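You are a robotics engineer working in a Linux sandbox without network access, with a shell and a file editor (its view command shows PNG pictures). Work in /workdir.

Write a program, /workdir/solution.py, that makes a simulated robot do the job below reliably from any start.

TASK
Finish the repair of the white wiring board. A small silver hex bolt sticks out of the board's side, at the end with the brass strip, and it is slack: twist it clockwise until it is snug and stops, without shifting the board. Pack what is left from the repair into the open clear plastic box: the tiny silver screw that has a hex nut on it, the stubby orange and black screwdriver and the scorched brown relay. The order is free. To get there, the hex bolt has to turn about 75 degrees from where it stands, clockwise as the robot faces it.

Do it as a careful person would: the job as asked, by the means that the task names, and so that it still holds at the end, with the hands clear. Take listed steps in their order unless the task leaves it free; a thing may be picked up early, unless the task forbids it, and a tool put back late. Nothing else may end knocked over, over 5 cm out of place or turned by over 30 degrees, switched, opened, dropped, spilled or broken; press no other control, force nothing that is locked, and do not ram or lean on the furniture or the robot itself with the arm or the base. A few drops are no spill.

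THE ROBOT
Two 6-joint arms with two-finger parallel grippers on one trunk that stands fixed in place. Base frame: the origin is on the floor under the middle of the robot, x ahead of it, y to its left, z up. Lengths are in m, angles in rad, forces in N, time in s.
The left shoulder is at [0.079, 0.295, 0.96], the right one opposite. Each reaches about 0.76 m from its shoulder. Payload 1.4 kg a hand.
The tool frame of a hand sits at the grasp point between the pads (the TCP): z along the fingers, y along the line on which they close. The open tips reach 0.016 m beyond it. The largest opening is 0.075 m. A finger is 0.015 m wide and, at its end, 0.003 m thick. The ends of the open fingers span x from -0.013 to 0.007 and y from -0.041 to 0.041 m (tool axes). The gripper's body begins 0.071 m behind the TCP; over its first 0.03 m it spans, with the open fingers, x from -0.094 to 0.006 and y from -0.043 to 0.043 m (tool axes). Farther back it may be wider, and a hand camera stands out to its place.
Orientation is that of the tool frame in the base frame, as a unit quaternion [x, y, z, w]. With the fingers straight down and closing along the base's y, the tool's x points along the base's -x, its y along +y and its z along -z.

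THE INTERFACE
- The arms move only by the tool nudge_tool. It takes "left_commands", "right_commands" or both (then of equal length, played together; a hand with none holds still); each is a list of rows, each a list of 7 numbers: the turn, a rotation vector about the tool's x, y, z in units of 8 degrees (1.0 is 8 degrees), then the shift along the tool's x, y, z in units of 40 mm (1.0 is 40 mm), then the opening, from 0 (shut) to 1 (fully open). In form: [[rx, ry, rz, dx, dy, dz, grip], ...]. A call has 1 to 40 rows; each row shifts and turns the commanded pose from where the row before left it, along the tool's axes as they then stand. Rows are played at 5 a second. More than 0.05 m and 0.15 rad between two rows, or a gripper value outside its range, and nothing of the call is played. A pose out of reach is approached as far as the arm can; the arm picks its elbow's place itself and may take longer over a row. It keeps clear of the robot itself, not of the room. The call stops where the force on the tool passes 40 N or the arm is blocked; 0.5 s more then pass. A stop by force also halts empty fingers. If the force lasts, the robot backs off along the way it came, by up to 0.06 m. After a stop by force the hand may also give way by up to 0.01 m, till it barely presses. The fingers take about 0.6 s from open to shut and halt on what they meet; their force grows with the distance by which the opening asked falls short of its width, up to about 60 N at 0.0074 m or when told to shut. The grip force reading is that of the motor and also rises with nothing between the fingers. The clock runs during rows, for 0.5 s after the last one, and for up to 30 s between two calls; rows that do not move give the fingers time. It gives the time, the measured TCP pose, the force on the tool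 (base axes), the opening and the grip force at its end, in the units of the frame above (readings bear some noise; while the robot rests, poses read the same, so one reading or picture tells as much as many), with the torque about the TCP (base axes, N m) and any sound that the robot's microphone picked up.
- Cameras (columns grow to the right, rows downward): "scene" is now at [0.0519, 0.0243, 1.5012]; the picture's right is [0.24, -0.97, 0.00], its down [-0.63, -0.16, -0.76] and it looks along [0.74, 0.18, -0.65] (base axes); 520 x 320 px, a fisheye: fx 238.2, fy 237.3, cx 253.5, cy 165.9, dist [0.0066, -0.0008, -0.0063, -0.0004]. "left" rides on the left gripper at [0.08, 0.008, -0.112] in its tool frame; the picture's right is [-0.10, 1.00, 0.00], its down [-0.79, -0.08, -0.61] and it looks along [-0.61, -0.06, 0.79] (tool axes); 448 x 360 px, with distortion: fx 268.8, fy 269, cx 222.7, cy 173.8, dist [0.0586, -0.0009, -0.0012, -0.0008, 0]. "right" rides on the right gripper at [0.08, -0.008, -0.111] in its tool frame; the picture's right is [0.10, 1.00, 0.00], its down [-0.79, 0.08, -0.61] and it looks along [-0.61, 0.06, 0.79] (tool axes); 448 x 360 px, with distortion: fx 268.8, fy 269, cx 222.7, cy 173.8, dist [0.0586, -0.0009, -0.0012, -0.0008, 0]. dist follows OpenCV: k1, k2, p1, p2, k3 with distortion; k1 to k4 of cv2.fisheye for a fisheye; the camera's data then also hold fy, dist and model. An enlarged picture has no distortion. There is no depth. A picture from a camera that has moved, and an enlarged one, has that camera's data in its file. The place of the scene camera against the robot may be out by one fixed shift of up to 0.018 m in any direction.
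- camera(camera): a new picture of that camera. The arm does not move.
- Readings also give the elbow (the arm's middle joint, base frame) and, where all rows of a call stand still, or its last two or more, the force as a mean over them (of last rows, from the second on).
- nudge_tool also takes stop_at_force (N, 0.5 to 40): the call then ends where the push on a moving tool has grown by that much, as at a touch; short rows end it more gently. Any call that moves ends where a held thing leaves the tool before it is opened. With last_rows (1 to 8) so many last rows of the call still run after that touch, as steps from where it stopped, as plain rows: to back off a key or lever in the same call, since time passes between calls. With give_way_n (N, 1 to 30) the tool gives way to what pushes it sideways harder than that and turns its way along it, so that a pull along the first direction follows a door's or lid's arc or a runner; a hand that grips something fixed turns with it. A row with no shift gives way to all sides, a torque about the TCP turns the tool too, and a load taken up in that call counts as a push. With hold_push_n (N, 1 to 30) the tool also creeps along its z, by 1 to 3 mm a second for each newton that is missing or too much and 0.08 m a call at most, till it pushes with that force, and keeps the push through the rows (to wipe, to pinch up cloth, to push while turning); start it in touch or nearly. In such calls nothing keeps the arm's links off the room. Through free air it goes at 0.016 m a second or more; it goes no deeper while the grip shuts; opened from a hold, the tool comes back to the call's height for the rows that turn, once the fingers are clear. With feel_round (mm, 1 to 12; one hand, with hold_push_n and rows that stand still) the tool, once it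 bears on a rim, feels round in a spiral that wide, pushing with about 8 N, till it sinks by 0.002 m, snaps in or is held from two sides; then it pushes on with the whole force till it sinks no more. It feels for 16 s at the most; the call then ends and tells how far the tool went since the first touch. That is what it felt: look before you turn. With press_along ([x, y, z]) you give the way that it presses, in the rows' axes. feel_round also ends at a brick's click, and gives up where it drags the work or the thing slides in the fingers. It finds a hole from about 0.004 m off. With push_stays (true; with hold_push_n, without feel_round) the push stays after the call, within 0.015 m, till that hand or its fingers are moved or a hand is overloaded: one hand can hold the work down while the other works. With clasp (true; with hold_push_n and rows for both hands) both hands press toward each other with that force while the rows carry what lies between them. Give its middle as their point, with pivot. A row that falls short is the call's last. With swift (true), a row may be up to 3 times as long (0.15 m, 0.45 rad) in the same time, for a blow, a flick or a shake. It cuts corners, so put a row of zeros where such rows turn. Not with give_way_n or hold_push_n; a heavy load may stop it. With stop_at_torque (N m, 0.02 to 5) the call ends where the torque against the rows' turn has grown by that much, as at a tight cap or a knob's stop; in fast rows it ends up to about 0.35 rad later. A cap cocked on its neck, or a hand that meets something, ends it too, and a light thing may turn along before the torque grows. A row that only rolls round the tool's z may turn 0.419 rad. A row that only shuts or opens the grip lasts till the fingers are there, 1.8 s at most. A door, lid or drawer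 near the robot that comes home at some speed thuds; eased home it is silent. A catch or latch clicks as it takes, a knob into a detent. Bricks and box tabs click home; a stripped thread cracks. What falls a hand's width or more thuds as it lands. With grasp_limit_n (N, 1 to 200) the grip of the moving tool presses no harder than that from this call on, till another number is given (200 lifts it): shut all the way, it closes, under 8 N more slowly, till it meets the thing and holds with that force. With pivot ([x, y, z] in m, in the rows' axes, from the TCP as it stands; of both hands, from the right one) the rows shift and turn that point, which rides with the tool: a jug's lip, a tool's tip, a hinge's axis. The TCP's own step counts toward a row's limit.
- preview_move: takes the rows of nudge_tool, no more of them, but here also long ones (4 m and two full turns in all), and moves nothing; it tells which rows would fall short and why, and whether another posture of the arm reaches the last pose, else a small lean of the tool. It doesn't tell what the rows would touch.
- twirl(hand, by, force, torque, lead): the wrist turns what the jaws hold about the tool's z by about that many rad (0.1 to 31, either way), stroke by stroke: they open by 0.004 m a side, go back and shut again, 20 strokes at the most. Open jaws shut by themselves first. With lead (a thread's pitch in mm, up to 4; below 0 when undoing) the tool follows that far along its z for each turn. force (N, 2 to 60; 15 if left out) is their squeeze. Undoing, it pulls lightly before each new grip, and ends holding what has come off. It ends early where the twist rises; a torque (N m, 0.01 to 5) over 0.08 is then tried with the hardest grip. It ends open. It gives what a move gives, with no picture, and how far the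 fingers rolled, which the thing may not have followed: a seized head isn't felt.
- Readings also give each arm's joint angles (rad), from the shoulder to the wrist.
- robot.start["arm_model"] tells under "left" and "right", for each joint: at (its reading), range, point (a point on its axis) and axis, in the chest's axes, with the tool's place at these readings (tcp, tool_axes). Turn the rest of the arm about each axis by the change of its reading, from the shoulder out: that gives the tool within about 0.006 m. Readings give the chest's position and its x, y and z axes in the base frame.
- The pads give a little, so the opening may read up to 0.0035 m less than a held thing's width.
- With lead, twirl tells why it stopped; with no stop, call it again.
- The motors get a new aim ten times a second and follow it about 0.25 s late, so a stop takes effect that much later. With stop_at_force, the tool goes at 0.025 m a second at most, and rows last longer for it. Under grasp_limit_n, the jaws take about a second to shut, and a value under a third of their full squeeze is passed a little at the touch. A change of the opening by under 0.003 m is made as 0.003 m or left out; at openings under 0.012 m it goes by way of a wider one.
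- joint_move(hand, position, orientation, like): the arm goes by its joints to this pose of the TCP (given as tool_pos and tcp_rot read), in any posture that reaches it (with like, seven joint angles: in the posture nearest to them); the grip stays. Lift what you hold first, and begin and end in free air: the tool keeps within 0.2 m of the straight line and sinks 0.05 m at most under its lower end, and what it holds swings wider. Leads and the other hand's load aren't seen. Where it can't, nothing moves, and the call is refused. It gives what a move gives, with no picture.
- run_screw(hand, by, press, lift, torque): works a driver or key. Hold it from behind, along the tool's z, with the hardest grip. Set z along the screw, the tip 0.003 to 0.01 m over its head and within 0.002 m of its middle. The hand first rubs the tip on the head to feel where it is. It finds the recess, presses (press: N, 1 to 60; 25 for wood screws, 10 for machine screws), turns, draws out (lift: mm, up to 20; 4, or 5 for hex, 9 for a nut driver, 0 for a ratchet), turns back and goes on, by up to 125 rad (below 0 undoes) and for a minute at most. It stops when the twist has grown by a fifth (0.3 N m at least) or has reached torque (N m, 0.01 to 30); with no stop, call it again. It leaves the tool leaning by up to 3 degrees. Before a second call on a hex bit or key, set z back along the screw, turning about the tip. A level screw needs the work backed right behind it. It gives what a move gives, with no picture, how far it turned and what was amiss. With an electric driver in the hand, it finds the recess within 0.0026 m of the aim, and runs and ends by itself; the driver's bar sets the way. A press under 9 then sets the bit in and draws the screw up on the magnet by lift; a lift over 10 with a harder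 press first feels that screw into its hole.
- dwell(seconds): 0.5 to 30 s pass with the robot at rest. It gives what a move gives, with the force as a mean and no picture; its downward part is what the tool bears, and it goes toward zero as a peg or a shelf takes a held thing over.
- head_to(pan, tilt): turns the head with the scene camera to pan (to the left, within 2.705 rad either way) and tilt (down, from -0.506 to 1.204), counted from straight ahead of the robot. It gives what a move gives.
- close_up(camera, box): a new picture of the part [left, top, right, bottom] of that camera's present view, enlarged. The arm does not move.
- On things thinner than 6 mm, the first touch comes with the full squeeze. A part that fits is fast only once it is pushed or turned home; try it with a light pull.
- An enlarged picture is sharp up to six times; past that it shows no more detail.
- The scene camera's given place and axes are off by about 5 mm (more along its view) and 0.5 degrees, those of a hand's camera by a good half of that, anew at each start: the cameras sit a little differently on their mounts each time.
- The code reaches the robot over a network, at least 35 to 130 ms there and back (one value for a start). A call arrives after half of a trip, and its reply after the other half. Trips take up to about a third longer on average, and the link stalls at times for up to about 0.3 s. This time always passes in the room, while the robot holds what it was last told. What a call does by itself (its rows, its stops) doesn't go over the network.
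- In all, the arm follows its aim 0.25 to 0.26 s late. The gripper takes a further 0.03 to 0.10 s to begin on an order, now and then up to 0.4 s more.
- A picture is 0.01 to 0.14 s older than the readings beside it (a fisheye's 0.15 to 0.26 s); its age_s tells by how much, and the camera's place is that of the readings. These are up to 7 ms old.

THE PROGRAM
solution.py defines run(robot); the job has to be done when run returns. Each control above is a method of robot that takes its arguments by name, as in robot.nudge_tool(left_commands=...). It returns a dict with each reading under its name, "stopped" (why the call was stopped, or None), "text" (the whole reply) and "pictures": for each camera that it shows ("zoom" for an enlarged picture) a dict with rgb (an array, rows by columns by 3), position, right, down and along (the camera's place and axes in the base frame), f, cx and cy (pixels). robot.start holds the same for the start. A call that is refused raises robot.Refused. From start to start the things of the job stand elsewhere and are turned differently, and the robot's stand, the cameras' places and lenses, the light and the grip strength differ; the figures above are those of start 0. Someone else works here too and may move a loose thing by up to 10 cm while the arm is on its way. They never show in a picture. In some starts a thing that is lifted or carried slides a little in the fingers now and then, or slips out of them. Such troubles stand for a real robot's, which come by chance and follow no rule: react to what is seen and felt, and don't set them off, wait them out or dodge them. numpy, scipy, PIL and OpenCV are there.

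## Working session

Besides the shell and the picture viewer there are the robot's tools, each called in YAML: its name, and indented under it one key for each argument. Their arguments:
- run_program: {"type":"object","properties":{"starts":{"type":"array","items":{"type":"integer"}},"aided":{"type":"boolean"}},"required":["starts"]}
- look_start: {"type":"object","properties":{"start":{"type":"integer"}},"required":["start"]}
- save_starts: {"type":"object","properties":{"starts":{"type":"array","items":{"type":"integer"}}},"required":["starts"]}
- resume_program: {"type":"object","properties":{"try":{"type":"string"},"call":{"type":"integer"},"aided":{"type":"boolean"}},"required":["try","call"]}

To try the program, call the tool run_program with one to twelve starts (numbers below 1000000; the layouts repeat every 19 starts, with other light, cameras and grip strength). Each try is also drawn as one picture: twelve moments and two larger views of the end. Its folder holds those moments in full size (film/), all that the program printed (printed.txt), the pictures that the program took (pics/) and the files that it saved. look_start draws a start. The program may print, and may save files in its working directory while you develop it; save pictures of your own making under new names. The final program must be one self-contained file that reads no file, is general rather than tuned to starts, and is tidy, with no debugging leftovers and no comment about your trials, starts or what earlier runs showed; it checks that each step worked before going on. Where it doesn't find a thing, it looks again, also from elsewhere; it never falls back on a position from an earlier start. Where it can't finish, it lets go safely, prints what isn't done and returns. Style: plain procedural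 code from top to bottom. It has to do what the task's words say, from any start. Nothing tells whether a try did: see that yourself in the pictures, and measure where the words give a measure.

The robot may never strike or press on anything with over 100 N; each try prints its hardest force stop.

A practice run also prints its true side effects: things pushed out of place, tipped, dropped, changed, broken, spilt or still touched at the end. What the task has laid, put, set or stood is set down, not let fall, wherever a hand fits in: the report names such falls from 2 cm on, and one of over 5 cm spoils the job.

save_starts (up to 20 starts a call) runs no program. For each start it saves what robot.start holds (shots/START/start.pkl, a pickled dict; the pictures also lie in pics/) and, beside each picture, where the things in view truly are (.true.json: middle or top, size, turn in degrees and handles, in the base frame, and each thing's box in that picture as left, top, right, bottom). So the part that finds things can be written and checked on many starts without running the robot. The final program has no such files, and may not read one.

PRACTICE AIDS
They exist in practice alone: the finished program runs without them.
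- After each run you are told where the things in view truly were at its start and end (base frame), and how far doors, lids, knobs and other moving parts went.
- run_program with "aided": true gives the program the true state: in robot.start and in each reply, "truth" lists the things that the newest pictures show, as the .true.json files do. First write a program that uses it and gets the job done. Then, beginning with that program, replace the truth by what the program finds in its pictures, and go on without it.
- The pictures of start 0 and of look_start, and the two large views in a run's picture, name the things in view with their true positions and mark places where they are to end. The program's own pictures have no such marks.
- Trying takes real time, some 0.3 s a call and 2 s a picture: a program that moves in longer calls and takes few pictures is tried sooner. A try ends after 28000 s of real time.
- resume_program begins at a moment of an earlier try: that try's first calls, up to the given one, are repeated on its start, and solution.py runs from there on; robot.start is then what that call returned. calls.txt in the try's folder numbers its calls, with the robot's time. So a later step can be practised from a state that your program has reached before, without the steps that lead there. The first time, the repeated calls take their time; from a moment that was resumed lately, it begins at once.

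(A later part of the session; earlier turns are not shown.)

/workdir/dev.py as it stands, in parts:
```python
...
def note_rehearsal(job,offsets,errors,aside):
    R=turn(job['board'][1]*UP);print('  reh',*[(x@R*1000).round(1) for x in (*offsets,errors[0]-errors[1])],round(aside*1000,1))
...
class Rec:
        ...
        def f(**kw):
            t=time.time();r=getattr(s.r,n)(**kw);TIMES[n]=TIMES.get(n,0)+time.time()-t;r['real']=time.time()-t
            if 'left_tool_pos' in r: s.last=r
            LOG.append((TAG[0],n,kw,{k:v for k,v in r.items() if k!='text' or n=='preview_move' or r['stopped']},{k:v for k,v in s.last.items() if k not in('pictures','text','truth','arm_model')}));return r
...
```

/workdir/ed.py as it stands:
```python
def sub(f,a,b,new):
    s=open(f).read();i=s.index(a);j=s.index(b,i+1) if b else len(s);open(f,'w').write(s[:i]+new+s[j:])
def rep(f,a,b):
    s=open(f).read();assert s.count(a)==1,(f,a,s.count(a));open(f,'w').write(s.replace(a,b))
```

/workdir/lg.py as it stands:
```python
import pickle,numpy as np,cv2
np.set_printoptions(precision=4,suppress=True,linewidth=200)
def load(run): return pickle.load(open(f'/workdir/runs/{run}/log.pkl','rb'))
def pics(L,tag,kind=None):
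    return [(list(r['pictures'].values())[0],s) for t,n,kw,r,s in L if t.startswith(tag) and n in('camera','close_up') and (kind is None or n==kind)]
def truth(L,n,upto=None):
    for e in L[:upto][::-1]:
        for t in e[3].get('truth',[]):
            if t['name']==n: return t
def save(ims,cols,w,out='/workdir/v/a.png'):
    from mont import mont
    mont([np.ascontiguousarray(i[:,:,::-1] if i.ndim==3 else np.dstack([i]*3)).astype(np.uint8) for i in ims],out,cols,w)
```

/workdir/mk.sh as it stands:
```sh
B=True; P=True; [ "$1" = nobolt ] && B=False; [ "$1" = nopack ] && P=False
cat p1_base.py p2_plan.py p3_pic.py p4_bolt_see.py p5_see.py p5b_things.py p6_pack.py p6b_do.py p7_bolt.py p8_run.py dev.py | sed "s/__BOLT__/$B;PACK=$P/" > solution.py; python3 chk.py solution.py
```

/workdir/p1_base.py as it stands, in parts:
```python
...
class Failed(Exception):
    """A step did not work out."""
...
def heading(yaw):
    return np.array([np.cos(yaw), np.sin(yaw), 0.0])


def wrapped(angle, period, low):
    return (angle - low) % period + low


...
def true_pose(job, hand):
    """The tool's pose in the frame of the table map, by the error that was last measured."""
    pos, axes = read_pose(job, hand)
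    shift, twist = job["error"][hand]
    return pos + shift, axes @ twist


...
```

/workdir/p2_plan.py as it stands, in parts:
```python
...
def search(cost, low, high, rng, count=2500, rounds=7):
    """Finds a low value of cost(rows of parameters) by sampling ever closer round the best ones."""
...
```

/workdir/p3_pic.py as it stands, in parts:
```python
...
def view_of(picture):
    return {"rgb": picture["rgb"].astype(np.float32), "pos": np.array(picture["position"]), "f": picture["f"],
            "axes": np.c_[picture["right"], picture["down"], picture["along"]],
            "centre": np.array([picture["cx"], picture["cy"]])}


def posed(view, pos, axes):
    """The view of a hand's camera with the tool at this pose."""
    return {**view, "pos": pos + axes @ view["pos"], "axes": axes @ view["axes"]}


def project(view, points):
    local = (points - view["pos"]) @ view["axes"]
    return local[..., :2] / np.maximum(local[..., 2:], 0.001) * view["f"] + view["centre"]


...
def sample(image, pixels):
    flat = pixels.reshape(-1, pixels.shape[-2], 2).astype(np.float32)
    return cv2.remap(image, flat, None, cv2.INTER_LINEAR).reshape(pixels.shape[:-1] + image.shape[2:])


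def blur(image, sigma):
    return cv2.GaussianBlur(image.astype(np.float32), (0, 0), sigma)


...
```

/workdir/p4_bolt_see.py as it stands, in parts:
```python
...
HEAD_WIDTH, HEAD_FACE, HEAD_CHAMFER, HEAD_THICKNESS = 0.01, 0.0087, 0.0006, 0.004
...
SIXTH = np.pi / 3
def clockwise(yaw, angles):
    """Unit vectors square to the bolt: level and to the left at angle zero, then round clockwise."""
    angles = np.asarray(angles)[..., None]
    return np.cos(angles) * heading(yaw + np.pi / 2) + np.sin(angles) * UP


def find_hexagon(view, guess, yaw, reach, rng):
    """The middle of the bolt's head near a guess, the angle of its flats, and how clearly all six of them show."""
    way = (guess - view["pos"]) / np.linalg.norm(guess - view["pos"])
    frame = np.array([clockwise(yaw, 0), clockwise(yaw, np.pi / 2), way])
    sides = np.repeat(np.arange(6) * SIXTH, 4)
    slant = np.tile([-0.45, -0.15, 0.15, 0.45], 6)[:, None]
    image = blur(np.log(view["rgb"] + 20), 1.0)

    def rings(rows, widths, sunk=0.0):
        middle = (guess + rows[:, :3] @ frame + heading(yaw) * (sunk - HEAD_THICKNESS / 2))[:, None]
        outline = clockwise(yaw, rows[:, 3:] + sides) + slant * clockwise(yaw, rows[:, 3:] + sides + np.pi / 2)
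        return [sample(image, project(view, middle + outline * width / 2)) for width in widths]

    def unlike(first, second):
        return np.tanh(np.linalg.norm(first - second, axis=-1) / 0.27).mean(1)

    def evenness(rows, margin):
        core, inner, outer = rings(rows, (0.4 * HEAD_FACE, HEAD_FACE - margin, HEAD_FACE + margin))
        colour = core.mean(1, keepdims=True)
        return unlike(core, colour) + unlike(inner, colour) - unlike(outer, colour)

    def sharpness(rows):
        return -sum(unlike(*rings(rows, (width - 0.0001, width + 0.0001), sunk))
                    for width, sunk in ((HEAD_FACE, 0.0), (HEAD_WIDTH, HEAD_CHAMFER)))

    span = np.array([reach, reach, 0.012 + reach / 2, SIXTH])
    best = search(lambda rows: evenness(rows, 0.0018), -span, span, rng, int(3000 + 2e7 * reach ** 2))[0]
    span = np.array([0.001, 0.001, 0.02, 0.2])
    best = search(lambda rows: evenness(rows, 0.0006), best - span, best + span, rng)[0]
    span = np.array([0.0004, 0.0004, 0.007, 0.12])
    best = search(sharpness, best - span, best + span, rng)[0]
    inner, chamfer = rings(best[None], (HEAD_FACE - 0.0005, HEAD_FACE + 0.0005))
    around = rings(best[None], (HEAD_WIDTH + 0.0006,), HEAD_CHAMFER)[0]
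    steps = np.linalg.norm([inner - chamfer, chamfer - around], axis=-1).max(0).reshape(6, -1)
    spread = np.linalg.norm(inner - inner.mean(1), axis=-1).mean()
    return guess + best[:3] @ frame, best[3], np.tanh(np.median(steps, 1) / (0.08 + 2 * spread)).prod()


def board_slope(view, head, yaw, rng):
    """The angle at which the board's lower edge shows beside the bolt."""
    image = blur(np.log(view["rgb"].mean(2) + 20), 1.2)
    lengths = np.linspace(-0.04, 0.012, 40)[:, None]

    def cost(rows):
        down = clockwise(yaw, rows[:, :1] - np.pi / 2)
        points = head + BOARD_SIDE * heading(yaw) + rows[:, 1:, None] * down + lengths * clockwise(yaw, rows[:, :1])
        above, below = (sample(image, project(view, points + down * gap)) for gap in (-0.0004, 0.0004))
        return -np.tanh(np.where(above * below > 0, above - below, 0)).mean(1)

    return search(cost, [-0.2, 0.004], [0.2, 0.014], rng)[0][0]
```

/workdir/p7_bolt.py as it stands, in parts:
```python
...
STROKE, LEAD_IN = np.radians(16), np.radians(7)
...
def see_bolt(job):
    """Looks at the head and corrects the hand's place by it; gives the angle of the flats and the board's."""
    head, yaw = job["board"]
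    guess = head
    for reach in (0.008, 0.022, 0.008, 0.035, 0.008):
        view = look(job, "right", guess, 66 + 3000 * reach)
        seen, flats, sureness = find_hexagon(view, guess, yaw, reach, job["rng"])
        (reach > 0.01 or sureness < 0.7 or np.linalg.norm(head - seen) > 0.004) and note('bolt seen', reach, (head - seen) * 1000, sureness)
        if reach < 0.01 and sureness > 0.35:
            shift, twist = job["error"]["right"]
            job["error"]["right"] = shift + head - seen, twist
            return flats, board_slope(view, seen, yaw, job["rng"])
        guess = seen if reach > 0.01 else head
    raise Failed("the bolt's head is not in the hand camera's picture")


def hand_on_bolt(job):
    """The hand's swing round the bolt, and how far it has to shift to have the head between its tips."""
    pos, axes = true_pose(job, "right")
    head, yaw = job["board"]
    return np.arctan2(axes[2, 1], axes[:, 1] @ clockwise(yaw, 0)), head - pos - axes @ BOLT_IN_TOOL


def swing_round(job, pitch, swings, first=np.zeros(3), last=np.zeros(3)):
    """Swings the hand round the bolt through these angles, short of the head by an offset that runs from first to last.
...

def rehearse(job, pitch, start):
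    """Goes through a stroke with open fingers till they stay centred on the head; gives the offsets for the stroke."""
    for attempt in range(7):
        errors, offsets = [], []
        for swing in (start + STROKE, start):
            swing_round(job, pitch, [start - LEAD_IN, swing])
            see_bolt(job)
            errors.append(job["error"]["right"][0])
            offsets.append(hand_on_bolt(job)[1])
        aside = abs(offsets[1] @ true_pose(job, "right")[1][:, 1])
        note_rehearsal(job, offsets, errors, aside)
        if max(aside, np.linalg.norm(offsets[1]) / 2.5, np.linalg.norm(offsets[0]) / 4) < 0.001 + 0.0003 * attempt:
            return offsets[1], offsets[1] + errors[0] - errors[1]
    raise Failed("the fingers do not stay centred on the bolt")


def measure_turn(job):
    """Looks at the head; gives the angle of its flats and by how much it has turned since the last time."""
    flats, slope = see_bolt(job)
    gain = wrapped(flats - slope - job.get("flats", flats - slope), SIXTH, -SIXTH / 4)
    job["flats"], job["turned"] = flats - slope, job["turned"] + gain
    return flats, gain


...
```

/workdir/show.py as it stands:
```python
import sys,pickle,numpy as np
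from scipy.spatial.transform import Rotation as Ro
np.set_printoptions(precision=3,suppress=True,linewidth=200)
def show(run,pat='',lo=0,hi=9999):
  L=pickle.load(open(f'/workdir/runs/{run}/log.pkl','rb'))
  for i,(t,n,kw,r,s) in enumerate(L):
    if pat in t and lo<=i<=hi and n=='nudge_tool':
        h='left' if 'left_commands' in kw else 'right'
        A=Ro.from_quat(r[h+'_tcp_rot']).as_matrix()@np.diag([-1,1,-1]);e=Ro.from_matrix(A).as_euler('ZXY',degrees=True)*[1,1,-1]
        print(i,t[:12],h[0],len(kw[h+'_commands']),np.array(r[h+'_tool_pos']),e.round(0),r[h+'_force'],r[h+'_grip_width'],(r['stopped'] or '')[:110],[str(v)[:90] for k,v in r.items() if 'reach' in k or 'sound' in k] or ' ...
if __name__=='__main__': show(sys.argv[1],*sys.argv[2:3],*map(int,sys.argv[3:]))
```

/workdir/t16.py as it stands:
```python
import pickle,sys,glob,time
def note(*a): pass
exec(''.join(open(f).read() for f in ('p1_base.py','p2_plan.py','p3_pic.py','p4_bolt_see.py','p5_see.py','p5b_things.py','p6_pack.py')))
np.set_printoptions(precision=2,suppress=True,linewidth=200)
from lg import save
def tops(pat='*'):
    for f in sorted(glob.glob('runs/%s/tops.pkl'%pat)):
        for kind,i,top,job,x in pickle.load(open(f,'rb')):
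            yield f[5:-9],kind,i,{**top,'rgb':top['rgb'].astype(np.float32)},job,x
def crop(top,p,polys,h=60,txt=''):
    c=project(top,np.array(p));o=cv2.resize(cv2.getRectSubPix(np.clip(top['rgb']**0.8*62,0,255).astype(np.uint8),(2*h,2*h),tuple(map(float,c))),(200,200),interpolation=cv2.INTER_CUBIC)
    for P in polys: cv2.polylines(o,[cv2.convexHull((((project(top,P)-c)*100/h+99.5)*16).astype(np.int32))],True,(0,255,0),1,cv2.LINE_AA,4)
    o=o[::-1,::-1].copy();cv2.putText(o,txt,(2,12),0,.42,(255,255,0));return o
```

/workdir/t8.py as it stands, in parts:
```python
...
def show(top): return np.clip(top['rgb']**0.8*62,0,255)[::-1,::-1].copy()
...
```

run_program:
  starts: [14,2,11]
  aided: true

```text
start 14: the program ran to its end; ended at 400 s after 197 calls; force stops 0; side effects: none; picture: runs/015_start14/film.png
truly, at the start (base frame, m): hex bolt middle [0.328, 0.18, 0.714], turned to 75.0 degrees (shut 0.0, open 1800.0); lidded parts box middle [0.325, 0.43, 0.735], turned 133.0 degrees; scorched relay middle [0.298, 0.66, 0.716], turned 121.0 degrees; half-connected wire middle [0.448, 0.38, 0.732], turned -128.0 degrees; yellow wire length middle [0.469, 0.39, 0.742], turned to 0.0 degrees (shut 0.0, open 110.0); half-connected wire middle [0.459, 0.402, 0.731], turned -128.0 degrees; yellow wire length middle [0.472, 0.398, 0.74], turned to 0.0 degrees (shut 0.0, open 110.0); plug-in relay middle [0.409, 0.196, 0.767], turned -128.0 degrees; half-connected wire middle [0.44, 0.384, 0.723], turned -128.0 degrees; half-connected wire middle [0.453, 0.392, 0.729], turned -128.0 degrees; white wire length middle [0.464, 0.391, 0.731], turned to -0.0 degrees (shut 0.0, open 110.0); half-connected wire middle [0.465, 0.416, 0.725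], turned -128.0 degrees; blue wire length middle [0.438, 0.357, 0.725], turned to 0.0 degrees (shut 0.0, open 110.0); yellow wire length middle [0.435, 0.388, 0.715], turned to 0.0 degrees (shut 0.0, open 110.0); yellow wire length middle [0.456, 0.145, 0.757], turned to 0.0 degrees (shut 0.0, open 110.0); yellow wire length middle [0.468, 0.4, 0.728], turned to -0.0 degrees (shut 0.0, open 110.0)
truly, at the end (base frame, m): hex bolt middle [0.328, 0.18, 0.714], turned to -0.0 degrees (shut 0.0, open 1800.0); lidded parts box middle [0.325, 0.43, 0.735], turned 133.0 degrees; stubby screwdriver middle [0.222, 0.627, 0.721], turned -13.0 degrees; scorched relay middle [0.298, 0.66, 0.716], turned 121.0 degrees; lid middle [-0.063, 0.647, 0.723], turned 142.0 degrees; cross-head screwdriver middle [-0.133, 0.868, 0.719], turned 142.0 degrees; tester relay base middle [0.151, 0.841, 0.76], slid to 0.0 (shut 0.0, open 0.0); relay tester middle [0.161, 0.834, 0.726], turned 142.0 degrees; nine volt battery middle [0.134, 0.9, 0.773], turned 142.0 degrees; battery holder middle [0.134, 0.9, 0.753], slid to 0.0 (shut 0.0, open 0.0)
truly, parts that move: hex bolt turns from 0 (shut) to 1800 (open) degrees: 75 at the start, -0 to 75 on the way, -0 at the end; yellow wire length turns from 0 (shut) to 110 (open) degrees: 0 at the start, 0 to 0 on the way, 0 at the end; yellow wire length turns from 0 (shut) to 110 (open) degrees: 0 at the start, 0 to 0 on the way, 0 at the end; white wire length turns from 0 (shut) to 110 (open) degrees: -0 at the start, -0 to -0 on the way, -0 at the end; blue wire length turns from 0 (shut) to 110 (open) degrees: 0 at the start, 0 to 0 on the way, 0 at the end; yellow wire length turns from 0 (shut) to 110 (open) degrees: 0 at the start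, 0 to 0 on the way, 0 at the end; yellow wire length turns from 0 (shut) to 110 (open) degrees: 0 at the start, 0 to 0 on the way, 0 at the end; yellow wire length turns from 0 (shut) to 110 (open) degrees: -0 at the start, -0 to -0 on the way, -0 at the end
 camera's picture
survey 1.39 [329 171  52] box [334 427 133] 0.56
things screwdriver [206 632 -19] 0.74 relay [303 661 308] 0.83 screw [212 500   0] 0.69
swing plan [ 44 -27   9] 0.01
bolt seen 0.01 [ 3 -8 -1] 0.44
  reh [ 0.9 -0.3  4.5] [-3.2 -1.1  0.1] [-1.1 -0.1  1.8] 1.1
  reh [ 2.4 -0.3 -1.9] [-1.   0.9  2.6] [-0.9  0.2  2.1] 0.2
sw 2 fl 2 st 16 gain 16.6 sum 16.6 off [-0.9 -0.   2.5] 58.9 [0. 0. 0.]
  reh [ 0.9  0.1 -4.2] [-0.8  0.1  0.3] [-0.5 -0.4  1.9] 0.1
  reh [ 0.6  0.4 -0.2] [ 0.3 -1.7  4.1] [-0.6 -0.6  1.9] 1.5
  reh [ 0.6  1.1 -1.5] [-2.5 -0.9  3.9] [-1.3 -0.8  2.4] 0.8
  reh [ 3.2  0.4 -0.7] [-3.4 -0.1 -0.3] [-0.5 -0.   2.2] 0.1
sw 18 fl 18 st 16 gain 16.0 sum 32.6 off [-1.1 -0.1  1. ] 42.8 [0. 0. 0.]
bolt seen 0.01 [-1 -1  1] 0.3
bolt seen 0.02 [  3  20 -22] 0.02
bolt seen 0.01 [  6  27 -22] 0.0
bolt seen 0.04 [-32   0 -26] 0.0
bolt seen 0.01 [-21  13 -25] 0.0
Trying again, as the bolt's head is not in the hand camera's picture
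survey 1.39 [328 170  52] box [334 427 133] 0.55
things screwdriver [206 632 -19] 0.74 relay [303 661 307] 0.83 screw [212 500   0] 0.7
swing plan [ 44 -26   9] 0.01
bolt seen 0.01 [ 1  0 -1] 0.42
  reh [ 0.3 -1.3 -2.6] [ 0.9 -0.8  3.6] [-1.2 -0.5  1.1] 0.4
  reh [ 2.   1.3 -0.2] [ 0.9 -0.7  4.2] [-1.4 -0.4  1.1] 0.6
  reh [ 1.5  0.4 -2.7] [-4.7 -1.1 -0.4] [-1.5  0.1  1.3] 1.1
  reh [ 0.9  0.5 -2. ] [ 0.1 -1.   3.8] [-1.3 -0.4  1.2] 0.2
sw 35 fl 34 st 16 gain 16.2 sum 48.9 off [-0.7 -1.9  2.4] 27.1 [-1. -1.  0.]
bolt seen 0.01 [ 1  3 -4] 0.84
  reh [-2.1 -0.9  9.7] [-2.8  0.6 -1.2] [-1.1 -0.1  1.5] 0.9
  reh [2.4 0.1 1.4] [-2.4 -0.7 -0.1] [-1.2 -0.2  1.9] 0.6
sw -3 fl 56 st 16 gain 21.5 sum 70.3 off [-0.7 -0.1  0.8] 5.3 [0. 0. 0.]
  reh [-0.   0.8 -0.3] [ 1.2 -0.5  5.4] [-1.1 -1.1  2.6] 0.9
  reh [ 1.5 -0.  -0.8] [ 0.  -0.1  4.6] [-0.6 -0.3  1.8] 0.4
  reh [-0.5  1.2 -3.4] [-1.6 -0.4  2.1] [-1.1 -0.8  2.2] 0.6
sw 6 fl 1 st 11 gain 5.1 sum 75.5 off [-1.1 -1.4  1.8] -0.0 [0. 0. 0.]
  reh [-0.4 -0.6 -2. ] [-0.4 -0.2  3.3] [-1.1 -0.8  2.5] 0.1
  reh [ 1.4  0.7 -2.3] [-1.6 -0.3  3.6] [-1.6 -0.9  2.5] 0.2
  reh [ 1.3  0.8 -1.5] [-0.7 -0.2  3.8] [-1.5 -0.3  2.5] 0.1
sw 7 fl 1 st 6 gain 0.5 sum 75.9 off [-0.7 -1.5  3.7] -0.0 [0. 0. 0.]
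survey 1.39 [328 171  52] box [333 427 133] 0.55
things screwdriver [206 632 -19] 0.74 relay [303 661 306] 0.83 screw [212 500   0] 0.7
Not done: the screwdriver is not in the box; the relay is not in the box; the screw is not in the box.
real s 1178 {'nudge': 1081, 'close': 55, 'head_': 2}

start 2: the program ran to its end; ended at 293 s after 147 calls; force stops 0; side effects: none; picture: runs/015_start2/film.png
truly, at the start (base frame, m): hex bolt middle [0.326, -0.23, 0.714], turned to 75.0 degrees (shut 0.0, open 1800.0); spare screw with nut middle [0.531, 0.093, 0.712], turned -87.0 degrees; lidded parts box middle [0.579, -0.11, 0.735], turned 167.0 degrees; stubby screwdriver middle [0.607, 0.041, 0.721], turned -141.0 degrees; scorched relay middle [0.711, 0.06, 0.716], turned 64.0 degrees; plug-in relay middle [0.385, -0.288, 0.767], turned 175.0 degrees; plug-in relay middle [0.408, -0.29, 0.767], turned 175.0 degrees; plug-in relay middle [0.431, -0.292, 0.767], turned 175.0 degrees; ninth front relay base middle [0.385, -0.287, 0.739], slid to 0.0 (shut 0.0, open 0.0); eighth front relay base middle [0.408, -0.289, 0.739], slid to 0.0 (shut 0.0, open 0.0); seventh front relay base middle [0.431, -0.291, 0.739], slid to 0.0 (shut 0.0, open 0.0); yellow wire length middle [0.377, -0.329, 0.744], turned to -0.0 degrees (shut 0.0, open 110.0); yellow wire length middle [0.368, -0.356, 0.757], turned to 0.0 degrees (shut 0.0, open 110.0); black wire length middle [0.4, -0.331, 0.744], turned to -0.1 degrees (shut 0.0, open 110.0); black wire length middle [0.409, -0.331, 0.744], turned to -0.0 degrees (shut 0.0, open 110.0); sixth front relay base middle [0.457, -0.294, 0.738], slid to -0.0 (shut 0.0, open 0.0)
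truly, at the end (base frame, m): hex bolt middle [0.326, -0.23, 0.714], turned to -0.0 degrees (shut 0.0, open 1800.0); spare screw with nut middle [0.531, 0.093, 0.712], turned -87.0 degrees; lidded parts box middle [0.579, -0.11, 0.735], turned 167.0 degrees; stubby screwdriver middle [0.607, 0.041, 0.721], turned -141.0 degrees; scorched relay middle [0.711, 0.06, 0.716], turned 64.0 degrees
truly, parts that move: hex bolt turns from 0 (shut) to 1800 (open) degrees: 75 at the start, -0 to 75 on the way, -0 at the end; ninth front relay base slides from 0 (shut) to 0 (open) mm: 0 at the start, 0 to 0 on the way, 0 at the end; eighth front relay base slides from 0 (shut) to 0 (open) mm: 0 at the start, 0 to 0 on the way, 0 at the end; seventh front relay base slides from 0 (shut) to 0 (open) mm: 0 at the start, 0 to 0 on the way, 0 at the end; yellow wire length turns from 0 (shut) to 110 (open) degrees: -0 at the start, -0.7 to -0 on the way, -0.7 at the end; yellow wire length turns from 0 (shut) to 110 (open) degrees: 0 at the start, 0 to 0 on the way, 0 at the end; black wire length turns from 0 (shut) to 110 (open) degrees: -0.1 at the start, -0.2 to -0.1 on the way, -0.2 at the end; black wire length turns from 0 (shut) to 110 (open) degrees: -0 at the start, -0.1 to -0 on the way, -0.1 at the end
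survey 0.71 [ 316 -240   -5] box [ 574 -122  166] 0.78
things screwdriver [622  41 213] 0.73 relay [706  51 251] 0.78 screw [527  80   0] 0.76
swing plan [ 35 -69 -61] 9.05
bolt seen 0.01 [ 24 -13  -8] 0.0
bolt seen 0.02 [  0 -15   2] 0.99
bolt seen 0.01 [  2 -15   1] 1.0
  reh [ 0.7 -0.3  0.5] [-0.3 -0.5 -1.9] [-0.9 -1.  -1.7] 1.4
  reh [-0.1  0.4  2.2] [ 0.2  0.1 -1.9] [-0.4 -0.7 -1.7] 1.7
  reh [-0.4  0.3  1.9] [-0.5 -0.4 -2.9] [-0.8 -0.5 -2. ] 2.4
  reh [0.4 0.2 1.5] [-0.3 -1.1 -2.4] [-0.7 -0.8 -2. ] 1.6
sw -46 fl 13 st 16 gain 25.5 sum 25.5 off [-0.5 -0.6 -0.8] 48.9 [0. 0. 0.]
  reh [ 1.1 -0.5  2. ] [-1.3  0.2 -2.1] [-1.6 -0.6 -1.9] 1.6
  reh [0.9 0.5 1.1] [-2.  -0.4 -0.8] [-2.4 -0.7 -1.7] 0.3
sw -30 fl 29 st 16 gain 15.6 sum 41.1 off [-2.1 -0.8 -1. ] 33.2 [1. 0. 0.]
  reh [ 1.7 -1.2  2. ] [-0.7  0.8 -1.3] [-1.5  0.9 -1.8] 1.4
  reh [ 1.7 -0.6  2. ] [-1.4  1.2 -2.8] [-1.   0.8 -1.7] 2.5
  reh [ 0.5 -0.9  1.9] [-0.6  1.4 -2.2] [-1.2  1.1 -1.8] 2.3
  reh [ 0.  -1.5  2.6] [-0.5  1.3 -2.5] [-1.   1.  -1.9] 2.4
  reh [ 1.1 -1.   2.3] [-0.8  0.5 -1.5] [-1.2  0.8 -2. ] 1.2
sw -14 fl 46 st 16 gain 17.1 sum 58.1 off [-1.1  0.1 -1.3] 16.8 [0. 0. 0.]
  reh [ 3.5 -0.1  3.7] [-1.2  1.2 -1.3] [-0.2  1.8 -1.2] 1.5
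  reh [ 2.5 -0.8  2.4] [-1.9  1.3 -2.4] [-0.5  1.9 -1.1] 1.8
  reh [ 0.7 -1.6  1.8] [-0.8  1.8 -2.4] [-0.2  1.9 -1.4] 2.4
  reh [-0.  -2.   1.1] [ 0.   2.7 -1.1] [-0.4  1.9 -1.1] 2.9
  reh [-1.2 -2.   0.8] [ 0.1  1.1 -0.3] [-0.5  1.7 -0.9] 1.1
sw 2 fl 2 st 16 gain 15.3 sum 73.4 off [0.7 0.3 0.3] 0.5 [0. 0. 0.]
bolt seen 0.01 [ 3 -3  5] 0.96
  reh [-4.   3.3 -5.1] [-2.2 -0.5 -2.7] [-1.8 -1.1 -1.7] 2.1
  reh [0.7 0.1 2.8] [-1.2 -0.5 -2.7] [-1.4 -0.7 -1.6] 2.0
  reh [ 0.3 -0.5  1.8] [-0.7  0.4 -2. ] [-1.3 -0.6 -1.6] 1.9
  reh [1.3 0.2 1.9] [-1.8 -0.5 -1. ] [-1.7 -0.7 -1.2] 0.6
sw -50 fl 3 st 8 gain 1.7 sum 75.2 off [-2.  -0.4 -1.9] -0.0 [0. 0. 0.]
survey 0.71 [ 315 -240   -5] box [ 574 -122  166] 0.78
things screwdriver [622  41 213] 0.73 relay [707  50 254] 0.78 screw [527  79   0] 0.76
Not done: the screwdriver is not in the box; the relay is not in the box; the screw is not in the box.
real s 847 {'nudge': 782, 'close': 38, 'head_': 2}

start 11: the program ran to its end; ended at 219 s after 112 calls; force stops 0; side effects: none; picture: runs/015_start11/film.png
truly, at the start (base frame, m): hex bolt middle [0.589, -0.327, 0.714], turned to 75.0 degrees (shut 0.0, open 1800.0); spare screw with nut middle [0.423, 0.064, 0.712], turned 154.0 degrees; lidded parts box middle [0.533, -0.001, 0.735], turned 75.0 degrees; stubby screwdriver middle [0.482, 0.141, 0.721], turned 54.0 degrees; scorched relay middle [0.596, 0.154, 0.716], turned 116.0 degrees; lid middle [0.235, 0.168, 0.723], turned 137.0 degrees; tester dial middle [0.402, 0.356, 0.757], turned to 0.0 degrees (shut 0.0, open 80.0); left brass pad middle [0.471, 0.292, 0.749], slid to 0.0 (shut 0.0, open 0.0); right brass pad middle [0.503, 0.263, 0.749], slid to 0.0 (shut 0.0, open 0.0); tester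 relay base middle [0.463, 0.346, 0.76], slid to 0.0 (shut 0.0, open 0.0); cross-head screwdriver middle [0.181, 0.394, 0.719], turned 137.0 degrees; test button middle [0.5, 0.32, 0.752], slid to -0.0 (shut 0.0, open 0.003); nine volt battery middle [0.451, 0.406, 0.773], turned 137.0 degrees; relay tester middle [0.472, 0.338, 0.726], turned 137.0 degrees; battery holder middle [0.451, 0.406, 0.753], slid to 0.0 (shut 0.0, open 0.0); plug-in relay middle [0.328, 0.417, 0.718], turned 97.0 degrees
truly, at the end (base frame, m): hex bolt middle [0.589, -0.327, 0.714], turned to -0.0 degrees (shut 0.0, open 1800.0); spare screw with nut middle [0.423, 0.064, 0.712], turned 154.0 degrees; lidded parts box middle [0.533, -0.001, 0.735], turned 75.0 degrees; stubby screwdriver middle [0.482, 0.141, 0.721], turned 54.0 degrees; scorched relay middle [0.596, 0.154, 0.716], turned 116.0 degrees; top drawer middle [-0.136, 0.681, 0.729], slid to 0.0 (shut 0.0, open 0.304); scrap tray middle [0.204, 0.57, 0.719], turned 137.0 degrees
truly, parts that move: hex bolt turns from 0 (shut) to 1800 (open) degrees: 75 at the start, -0 to 75 on the way, -0 at the end; tester dial turns from 0 (shut) to 80 (open) degrees: 0 at the start, 0 to 0 on the way, 0 at the end; left brass pad slides from 0 (shut) to 0 (open) mm: 0 at the start, 0 to 0 on the way, 0 at the end; right brass pad slides from 0 (shut) to 0 (open) mm: 0 at the start, 0 to 0 on the way, 0 at the end; tester relay base slides from 0 (shut) to 0 (open) mm: 0 at the start, 0 to 0 on the way, 0 at the end; test button slides from 0 (shut) to 3 (open) mm: -0 at the start, -0 to -0 on the way, -0 at the end; battery holder slides from 0 (shut) to 0 (open) mm: 0 at the start, 0 to 0 on the way, 0 at the end; top drawer slides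 from 0 (shut) to 304 (open) mm: 0 at the start, 0 to 0 on the way, 0 at the end
survey -23.13 [ 571 -334   48] box [520  -3  76] 0.77
things screwdriver [459 118  57] 0.65 relay [583 153 296] 0.69 screw [411  60   0] 0.63
swing plan [ 48 -47 -12] 0.01
bolt seen 0.01 [-15  -4   0] 0.68
bolt seen 0.01 [0 3 0] 0.58
  reh [-2.3 -0.4 -0.5] [-0.3  0.3  0.5] [ 0.  -0.2 -0.5] 0.1
bolt seen 0.01 [ 0 -1  0] 0.61
sw -1 fl 58 st 16 gain 14.5 sum 14.5 off [-0.1 -0.1  1. ] 59.9 [0. 0. 0.]
bolt seen 0.01 [0 1 0] 0.57
  reh [-1.1 -0.4 -0.7] [ 1.5 -1.5  0.7] [ 1.  -0.  -0.5] 1.5
  reh [-3.1  1.5  2.4] [ 2.9 -1.  -2.8] [ 2.  -0.1 -0.6] 0.9
  reh [-0.9  0.1  1.4] [ 0.2 -1.   0.1] [ 2.2 -0.3 -0.6] 1.0
sw 14 fl 14 st 16 gain 15.1 sum 29.6 off [-0.5  0.1 -0.7] 45.2 [0. 0. 0.]
  reh [ 0.5 -2.1  4.6] [ 1.2  0.6 -1.6] [ 0.5 -0.6 -0.2] 1.4
  reh [ 1.1 -0.9  1.6] [-0.5  1.6 -1. ] [0.1 0.2 0.1] 1.8
bolt seen 0.01 [-1  0  0] 0.68
  reh [ 0.9 -1.2  1.4] [-1.8 -0.1  0.6] [ 0.5 -0.4 -0.1] 0.4
sw -25 fl 35 st 16 gain 21.5 sum 51.1 off [-0.5 -0.2  0.5] 23.7 [0. 0. 0.]
  reh [ 1.8 -1.2  2. ] [-0.9 -0.4 -0.1] [ 0.3 -0.8  0.7] 0.3
sw -10 fl 50 st 16 gain 15.2 sum 66.3 off [-0.9 -0.2 -0.6] 8.5 [0. 0. 0.]
bolt seen 0.01 [-1  0  0] 0.61
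  reh [-0.7 -1.2  0.9] [ 0.1 -0.5  1.1] [ 0.5 -0.4 -0.2] 0.7
sw 5 fl 59 st 15 gain 8.7 sum 75.0 off [-1.3 -0.2  1.1] -0.0 [0. 0. 0.]
  reh [-1.6  1.  -2.7] [-1.5 -2.1  0.9] [-2.4 -0.3  0.1] 2.1
  reh [ 2.3  0.8 -1.4] [-1.2 -1.2  1.6] [-1.6 -0.3  0. ] 1.3
bolt seen 0.01 [-1 -3  0] 0.56
sw 5 fl 58 st 6 gain -0.4 sum 74.6 off [ 1.  -0.1  0.6] -0.0 [0. 0. 0.]
survey -23.13 [ 571 -334   48] box [520  -3  76] 0.77
things screwdriver [459 118  57] 0.65 relay [583 153 296] 0.69 screw [411  60   0] 0.63
Not done: the screwdriver is not in the box; the relay is not in the box; the screw is not in the box.
real s 752 {'nudge': 698, 'close': 30, 'head_': 2}
```

```bash
cd /workdir && cat > t23.py <<'E'
from lg import *
ims=[]
L=load('015_start14')
P=[rr['pictures']['zoom']['rgb'] for i,(t,n,kw,rr,s) in enumerate(L) if n=='close_up' and kw['camera']=='right'][2:]
ims+=[P[0]]+P[15:23]
L=load('015_start11')
P=[rr['pictures']['zoom']['rgb'] for i,(t,n,kw,rr,s) in enumerate(L) if n=='close_up' and kw['camera']=='right'][2:]
ims+=[P[0],P[1],P[-1]]
save(ims,4,400)
E
python3 t23.py
```

```text
(no output)
```

View /workdir/v/a.png

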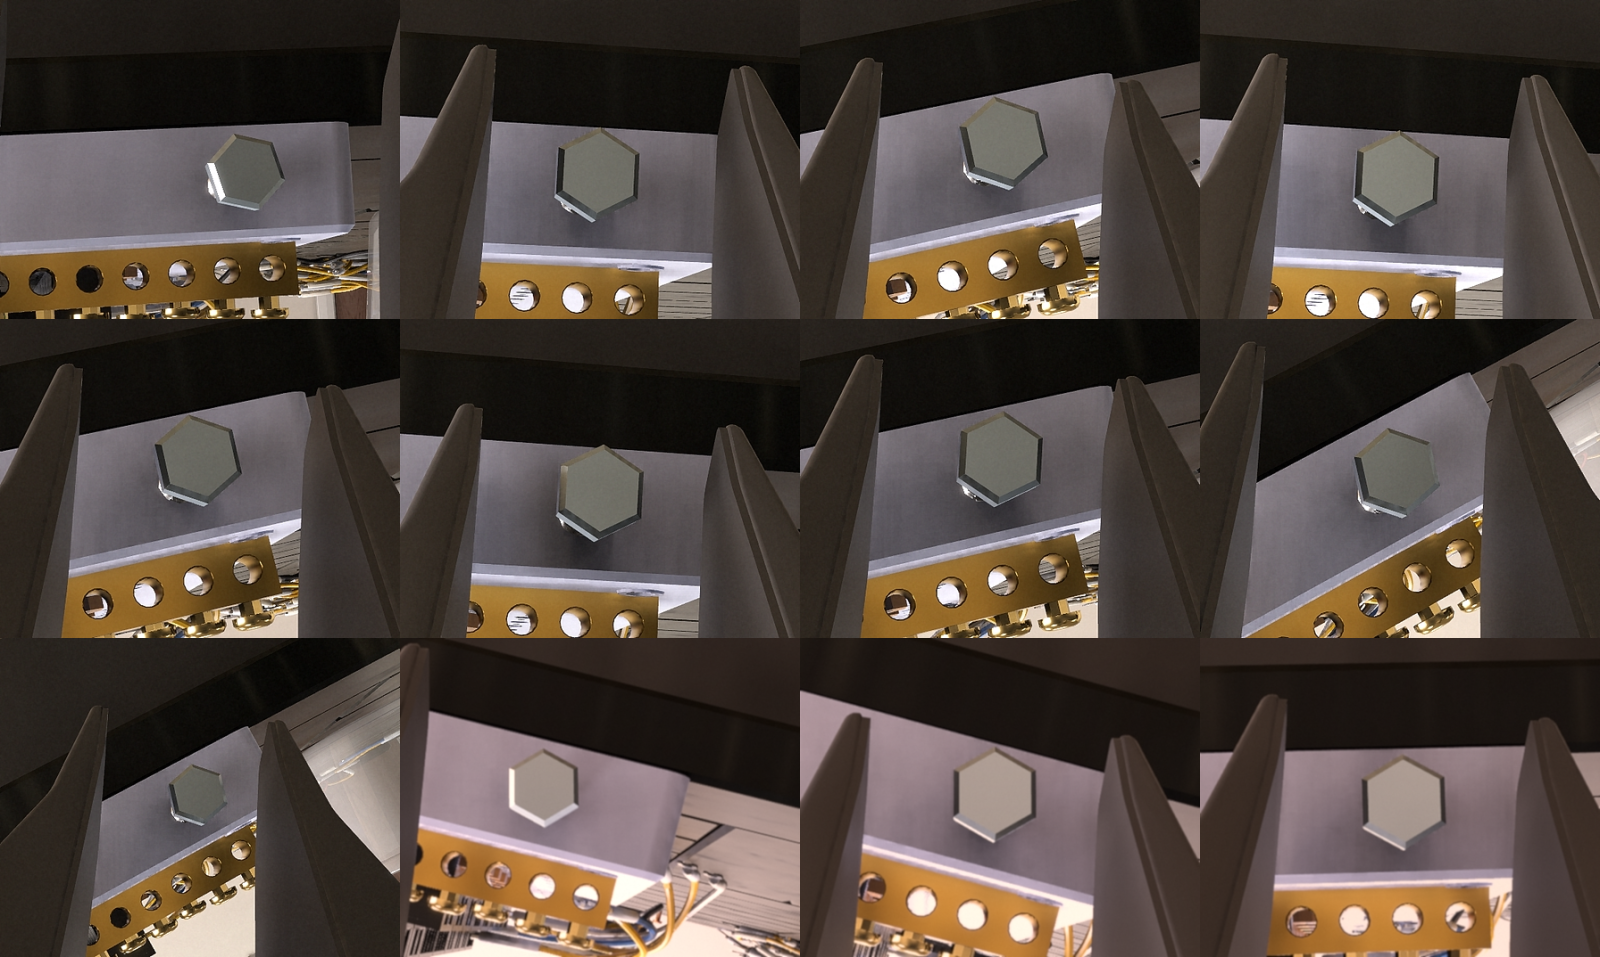

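```bash
cd /workdir && cat > t27.py <<'E'
# build hexagon dataset
exec(open('t16.py').read())
rng=np.random.default_rng(1);D=[]
for run in sorted(glob.glob('runs/01[4-9]_*')+glob.glob('runs/0[2-9]*')):
    try: L=pickle.load(open(f'{run}/log.pkl','rb'));T=pickle.load(open(f'{run}/tops.pkl','rb'))
    except Exception: continue
    S=[t for t in T if t[0]=='survey']
    if len(S)<2: continue
    job=S[-2][3];head,yaw=job['board']
    idx=[i for i,(t,n,kw,rr,s) in enumerate(L) if n=='close_up' and kw['camera']=='right'][2:]
    job['error']['right']=job['error']['left'][0],np.eye(3);out=[]
    for k,i in enumerate(idx):
        job['reply']=L[i][4];eye=posed(job['eye']['right'],*true_pose(job,'right'))
        view={**view_of(L[i][3]['pictures']['zoom']),'pos':eye['pos'],'axes':eye['axes']}
        seen,fl,su=max((find_hexagon(view,head,yaw,r,rng) for r in (0.004,0.008,0.02)),key=lambda f:f[2]);out.append(su)
        if su>0.2 or np.linalg.norm(head-seen)<0.004:
            job['error']['right']=job['error']['right'][0]+head-seen,np.eye(3)
            D.append((run[5:],i,{**view,'rgb':view['rgb'].astype(np.uint8)},seen,fl,yaw,su,np.ptp(L[i][2]['box'][::2])))
    print(run,np.array(out).round(1))
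pickle.dump(D,open('H.pkl','wb'));print(len(D))
E
time python3 t27.py
```

```text
runs/014_start1 [0.8 1.  1.  1.  0.8 0.9 1.  1.  1.  1.  1.  1. ]
runs/014_start14 [0.2 0.7 0.9 0.9 1.  1.  0.9 1.  1.  0.8 1.  1.  1.  1. ]
runs/014_start16 [0.7 0.8 1.  1.  1.  1.  0.8 1.  1.  0.  1.  1.  1.  1.  0.8 1. ]
runs/014_start9 [0.6 1.  0.9 1.  1.  1.  1.  1.  1.  0.9 1.  1. ]
runs/015_start11 [0.7 1.  0.7 0.8 0.7 0.6 0.8 1.  1.  1.  0.9 1.  1.  0.9 1.  0.8 0.9 0.7 0.8 1.  0.7 0.9 1.  0.7 0.8 1.  0.9 0.9 1.  0.6]
runs/015_start14 [0.3 0.2 0.3 0.1 0.3 0.4 0.9 0.9 1.  0.9 0.9 1.  1.  0.9 1.  1.  1.  0.9 1.  0.9 1.  0.3 0.6 0.  0.4 0.  0.4 1.  0.8 0.9 0.8 0.9 0.9 1.  0.7 0.9 0.9 0.8 1.  1.  1.  0.9 0.9 0.9 1.  0.9 1.  0.9 0.9
 1.  1.  1.  1.  1.  0.9 0.9]
runs/015_start2 [1.  1.  1.  1.  1.  1.  1.  1.  1.  1.  1.  1.  1.  1.  1.  0.9 1.  1.  1.  1.  1.  1.  1.  1.  1.  1.  1.  1.  1.  1.  1.  1.  1.  1.  1.  1.  1.  1.  1.  1.  1.  0.9 1.  0.9 1.  0.9 1.  0.9 0.9]
186
real	1m41.851s
user	1m40.827s
sys	0m2.155s
```

```bash
cd /workdir && python3 - <<'E'
from ed import *
sub('p4_bolt_see.py','def find_hexagon','def board_slope','''def find_hexagon(view, guess, yaw, reach, rng):
    """The middle of the bolt's head near a guess, the angle of its flats, and how clearly all six of them show."""
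    way = (guess - view["pos"]) / np.linalg.norm(guess - view["pos"])
    frame = np.array([clockwise(yaw, 0), clockwise(yaw, np.pi / 2), way])
    sides = np.repeat(np.arange(6) * SIXTH, 4)
    slant = np.tile([-0.45, -0.15, 0.15, 0.45], 6)[:, None]
    light = np.log(view["rgb"] + 20)
    tints = blur(light[..., 1:2] - light[..., ::2], 2.0)
    image = np.dstack([blur(light.mean(2), 1.0), 2 * tints])

    def ring(rows, width, sunk=0.0):
        middle = (guess + rows[:, :3] @ frame + heading(yaw) * (sunk - HEAD_THICKNESS / 2))[:, None]
        outline = clockwise(yaw, rows[:, 3:] + sides) + slant * clockwise(yaw, rows[:, 3:] + sides + np.pi / 2)
        return sample(image, project(view, middle + outline * width / 2))

    def unlike(first, second, scale=0.25):
        return np.tanh(np.linalg.norm(first - second, axis=-1) / scale)

    def evenness(rows):
        core, inner, outer = (ring(rows, width) for width in (0.4 * HEAD_FACE, 0.8 * HEAD_FACE, 1.2 * HEAD_WIDTH))
        colour = core.mean(1, keepdims=True)
        greener = np.tanh((colour - outer)[..., 2] / 0.2)
        return (unlike(core, colour) + unlike(inner, colour) - unlike(outer, colour) - 0.3 * greener).mean(1)

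    def edges(rows, gap):
        return np.array([unlike(ring(rows, width - gap, sunk), ring(rows, width + gap, sunk), 0.1 + 300 * gap)
                         for width, sunk in ((HEAD_FACE, 0.0), (HEAD_WIDTH, HEAD_CHAMFER))])

    def blurredness(rows, gap):
        inner = ring(rows, HEAD_FACE - 0.0005 - gap)
        return unlike(inner, inner.mean(1, keepdims=True)).mean(1) - edges(rows, gap).mean((0, 2))

    span = np.array([reach, reach, 0.012 + reach / 2, SIXTH])
    best = search(evenness, -span, span, rng, int(3000 + 2e7 * reach ** 2))[0]
    for gap, span in ((0.0005, [0.0015, 0.0015, 0.025, SIXTH / 2]), (0.00015, [0.0004, 0.0004, 0.007, 0.1])):
        best = search(lambda rows: blurredness(rows, gap), best - span, best + span, rng, 4000)[0]
    inner = ring(best[None], 0.85 * HEAD_FACE)
    flats = np.sort(edges(best[None], 0.0005).max(0).reshape(6, -1).mean(1))
    return guess + best[:3] @ frame, best[3], flats[:3].mean() - unlike(inner, inner.mean(1)).mean()


''')
E
cat > t28.py <<'E'
exec(open('t16.py').read())
rng=np.random.default_rng(int(sys.argv[1]));D=pickle.load(open('H.pkl','rb'));R=[];W=[];ims=[]
for run,i,v,head,fl,yaw,su0,width in D[int(sys.argv[1])%2::2]:
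    v={**v,'rgb':v['rgb'].astype(np.float32)};reach=0.008 if width<100 else 0.022
    g=head+rng.uniform(-1,1,3)*reach*0.7
    seen,f,su=find_hexagon(v,g,yaw,reach,rng);way=(head-v['pos'])/np.linalg.norm(head-v['pos']);d=seen-head;dep=d@way;lat=np.linalg.norm(d-dep*way)
    R.append((su,dep*1000,lat*1000,np.degrees(wrapped(f-fl,SIXTH,-SIXTH/2))))
    if su<0.5 or abs(dep)>0.003 or lat>0.0005:
        print(run,i,width,np.round(R[-1],2),'old',round(su0,2))
        o=v['rgb'].astype(np.uint8).copy()
        for w in (HEAD_FACE,HEAD_WIDTH): cv2.polylines(o,[(project(v,seen-heading(yaw)*0.002+clockwise(yaw,f+SIXTH*(np.arange(6)+.5))*w/2/np.cos(np.pi/6))*16).astype(np.int32)],True,(255,0,0),1,cv2.LINE_AA,4)
        ims.append(cv2.getRectSubPix(o,(150,150),tuple(map(float,project(v,head)))))
    if i%2==0 and width<100:
        c=project(v,head-heading(yaw)*0.002);m=cv2.circle(np.zeros(v['rgb'].shape[:2],np.uint8),tuple(c.astype(int).tolist()),int(v['f']*0.0085/np.linalg.norm(head-v['pos'])),1,-1)
        v['rgb']=cv2.inpaint(v['rgb'].astype(np.uint8),m,3,cv2.INPAINT_TELEA).astype(np.float32)
        W.append(find_hexagon(v,head+rng.uniform(-1,1,3)*0.012,yaw,0.008,rng)[2])
R=np.array(R);print('right',np.sort(R[:,0])[:12].round(2),np.median(R,0),np.median(np.abs(R),0),'wrong',np.sort(W)[::-1][:8].round(2))
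if ims: save(ims[:24],6,250,'v/%s.png'%'ab'[int(sys.argv[1])%2])
E
time (python3 t28.py 0 > o0.txt & python3 t28.py 1 > o1.txt; wait); cat o0.txt o1.txt
```

```text
014_start14 129 126 [ 0.48  1.28  0.08 -0.92] old 0.24
014_start16 204 90 [0.5  0.05 0.04 0.34] old 0.96
015_start14 27 132 [0.43 0.88 0.07 0.22] old 0.18
015_start14 29 171 [ 0.33 12.26  0.44 -2.47] old 0.09
015_start14 89 90 [0.49 0.05 0.01 0.27] old 0.3
015_start14 92 171 [ 0.38  1.4   0.03 -0.28] old 0.44
right [0.33 0.38 0.43 0.48 0.49 0.5  0.61 0.62 0.66 0.66 0.7  0.71] [0.8178 0.5016 0.0164 0.0534] [0.8178 0.5016 0.0164 0.1958] wrong [0.23 0.22 0.21 0.2  0.2  0.14 0.14 0.08]
015_start11 91 90 [ 0.7   3.79  0.17 -0.66] old 0.93
015_start14 90 132 [ 0.46  0.71  0.02 -0.47] old 0.62
right [0.46 0.55 0.56 0.56 0.57 0.62 0.62 0.63 0.65 0.65 0.65 0.67] [ 0.8277  0.4748  0.0165 -0.0549] [0.8277 0.4926 0.0165 0.1729] wrong [ 0.24  0.17  0.08  0.06  0.03  0.01  0.   -0.04]
real	0m46.175s
user	1m26.816s
sys	0m2.266s
```

```bash
cd /workdir && python3 - <<'E'
from ed import *
sub('p7_bolt.py','def rehearse','def measure_turn','''def rehearse(job, pitch, start):
    """Goes through a stroke with open fingers till they stay centred on the head; gives the offsets for the stroke."""
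    end, offsets = start + STROKE, {}
    errors = dict.fromkeys((end, start), job["error"]["right"])
    for attempt in range(7):
        for swing in errors:
            job["error"]["right"] = errors[swing]
            swing_round(job, pitch, [start - LEAD_IN, swing])
            see_bolt(job)
            errors[swing], offsets[swing] = job["error"]["right"], hand_on_bolt(job)[1]
        aside = abs(offsets[start] @ true_pose(job, "right")[1][:, 1])
        note_rehearsal(job, list(offsets.values()), [e[0] for e in errors.values()], aside)
        worst = max(aside, np.linalg.norm(offsets[start]) / 2.5, np.linalg.norm(offsets[end]) / 4)
        if worst < 0.0012 + 0.0004 * attempt:
            return offsets[start], offsets[start] + errors[end][0] - errors[start][0]
    raise Failed("the fingers do not stay centred on the bolt")


''')
rep('p7_bolt.py','sureness > 0.35','sureness > 0.36')
rep('p7_bolt.py','sureness < 0.7 or np.linalg.norm(head - seen) > 0.004','sureness < 0.5 or np.linalg.norm(head - seen) > 0.006')
E
```

```text
(no output)
```

View /workdir/runs/014_start1/shots.jpg

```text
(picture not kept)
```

```bash
cd /workdir && python3 show.py 014_start16 '' 66 74
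```

```text
66  l 4 [0.698 0.233 0.75 ] [21. -1. 50.] [-4.2, 1.8, 2.0] 0.0605  
67  l 6 [0.705 0.232 0.732] [21. -2. 51.] [-6.2, 1.7, 2.3] 0.0605  
68  l 4 [0.701 0.233 0.727] [21. -2. 51.] [4.2, -1.1, -1.7] 0.0605  
69  l 2 [0.701 0.234 0.726] [21. -2. 51.] [4.8, -1.6, -1.3] 0.0416  
70  l 10 [0.698 0.234 0.781] [21. -1. 50.] [-0.9, 0.5, 0.3] 0.0181 stopped in row 6 (left hand): the held thing left the tool; the commanded pose is now the measured one 
71  l 40 [-0.076  0.592  0.985] [117.   1.   1.] [-0.1, 4.3, 1.5] 0.0  
```

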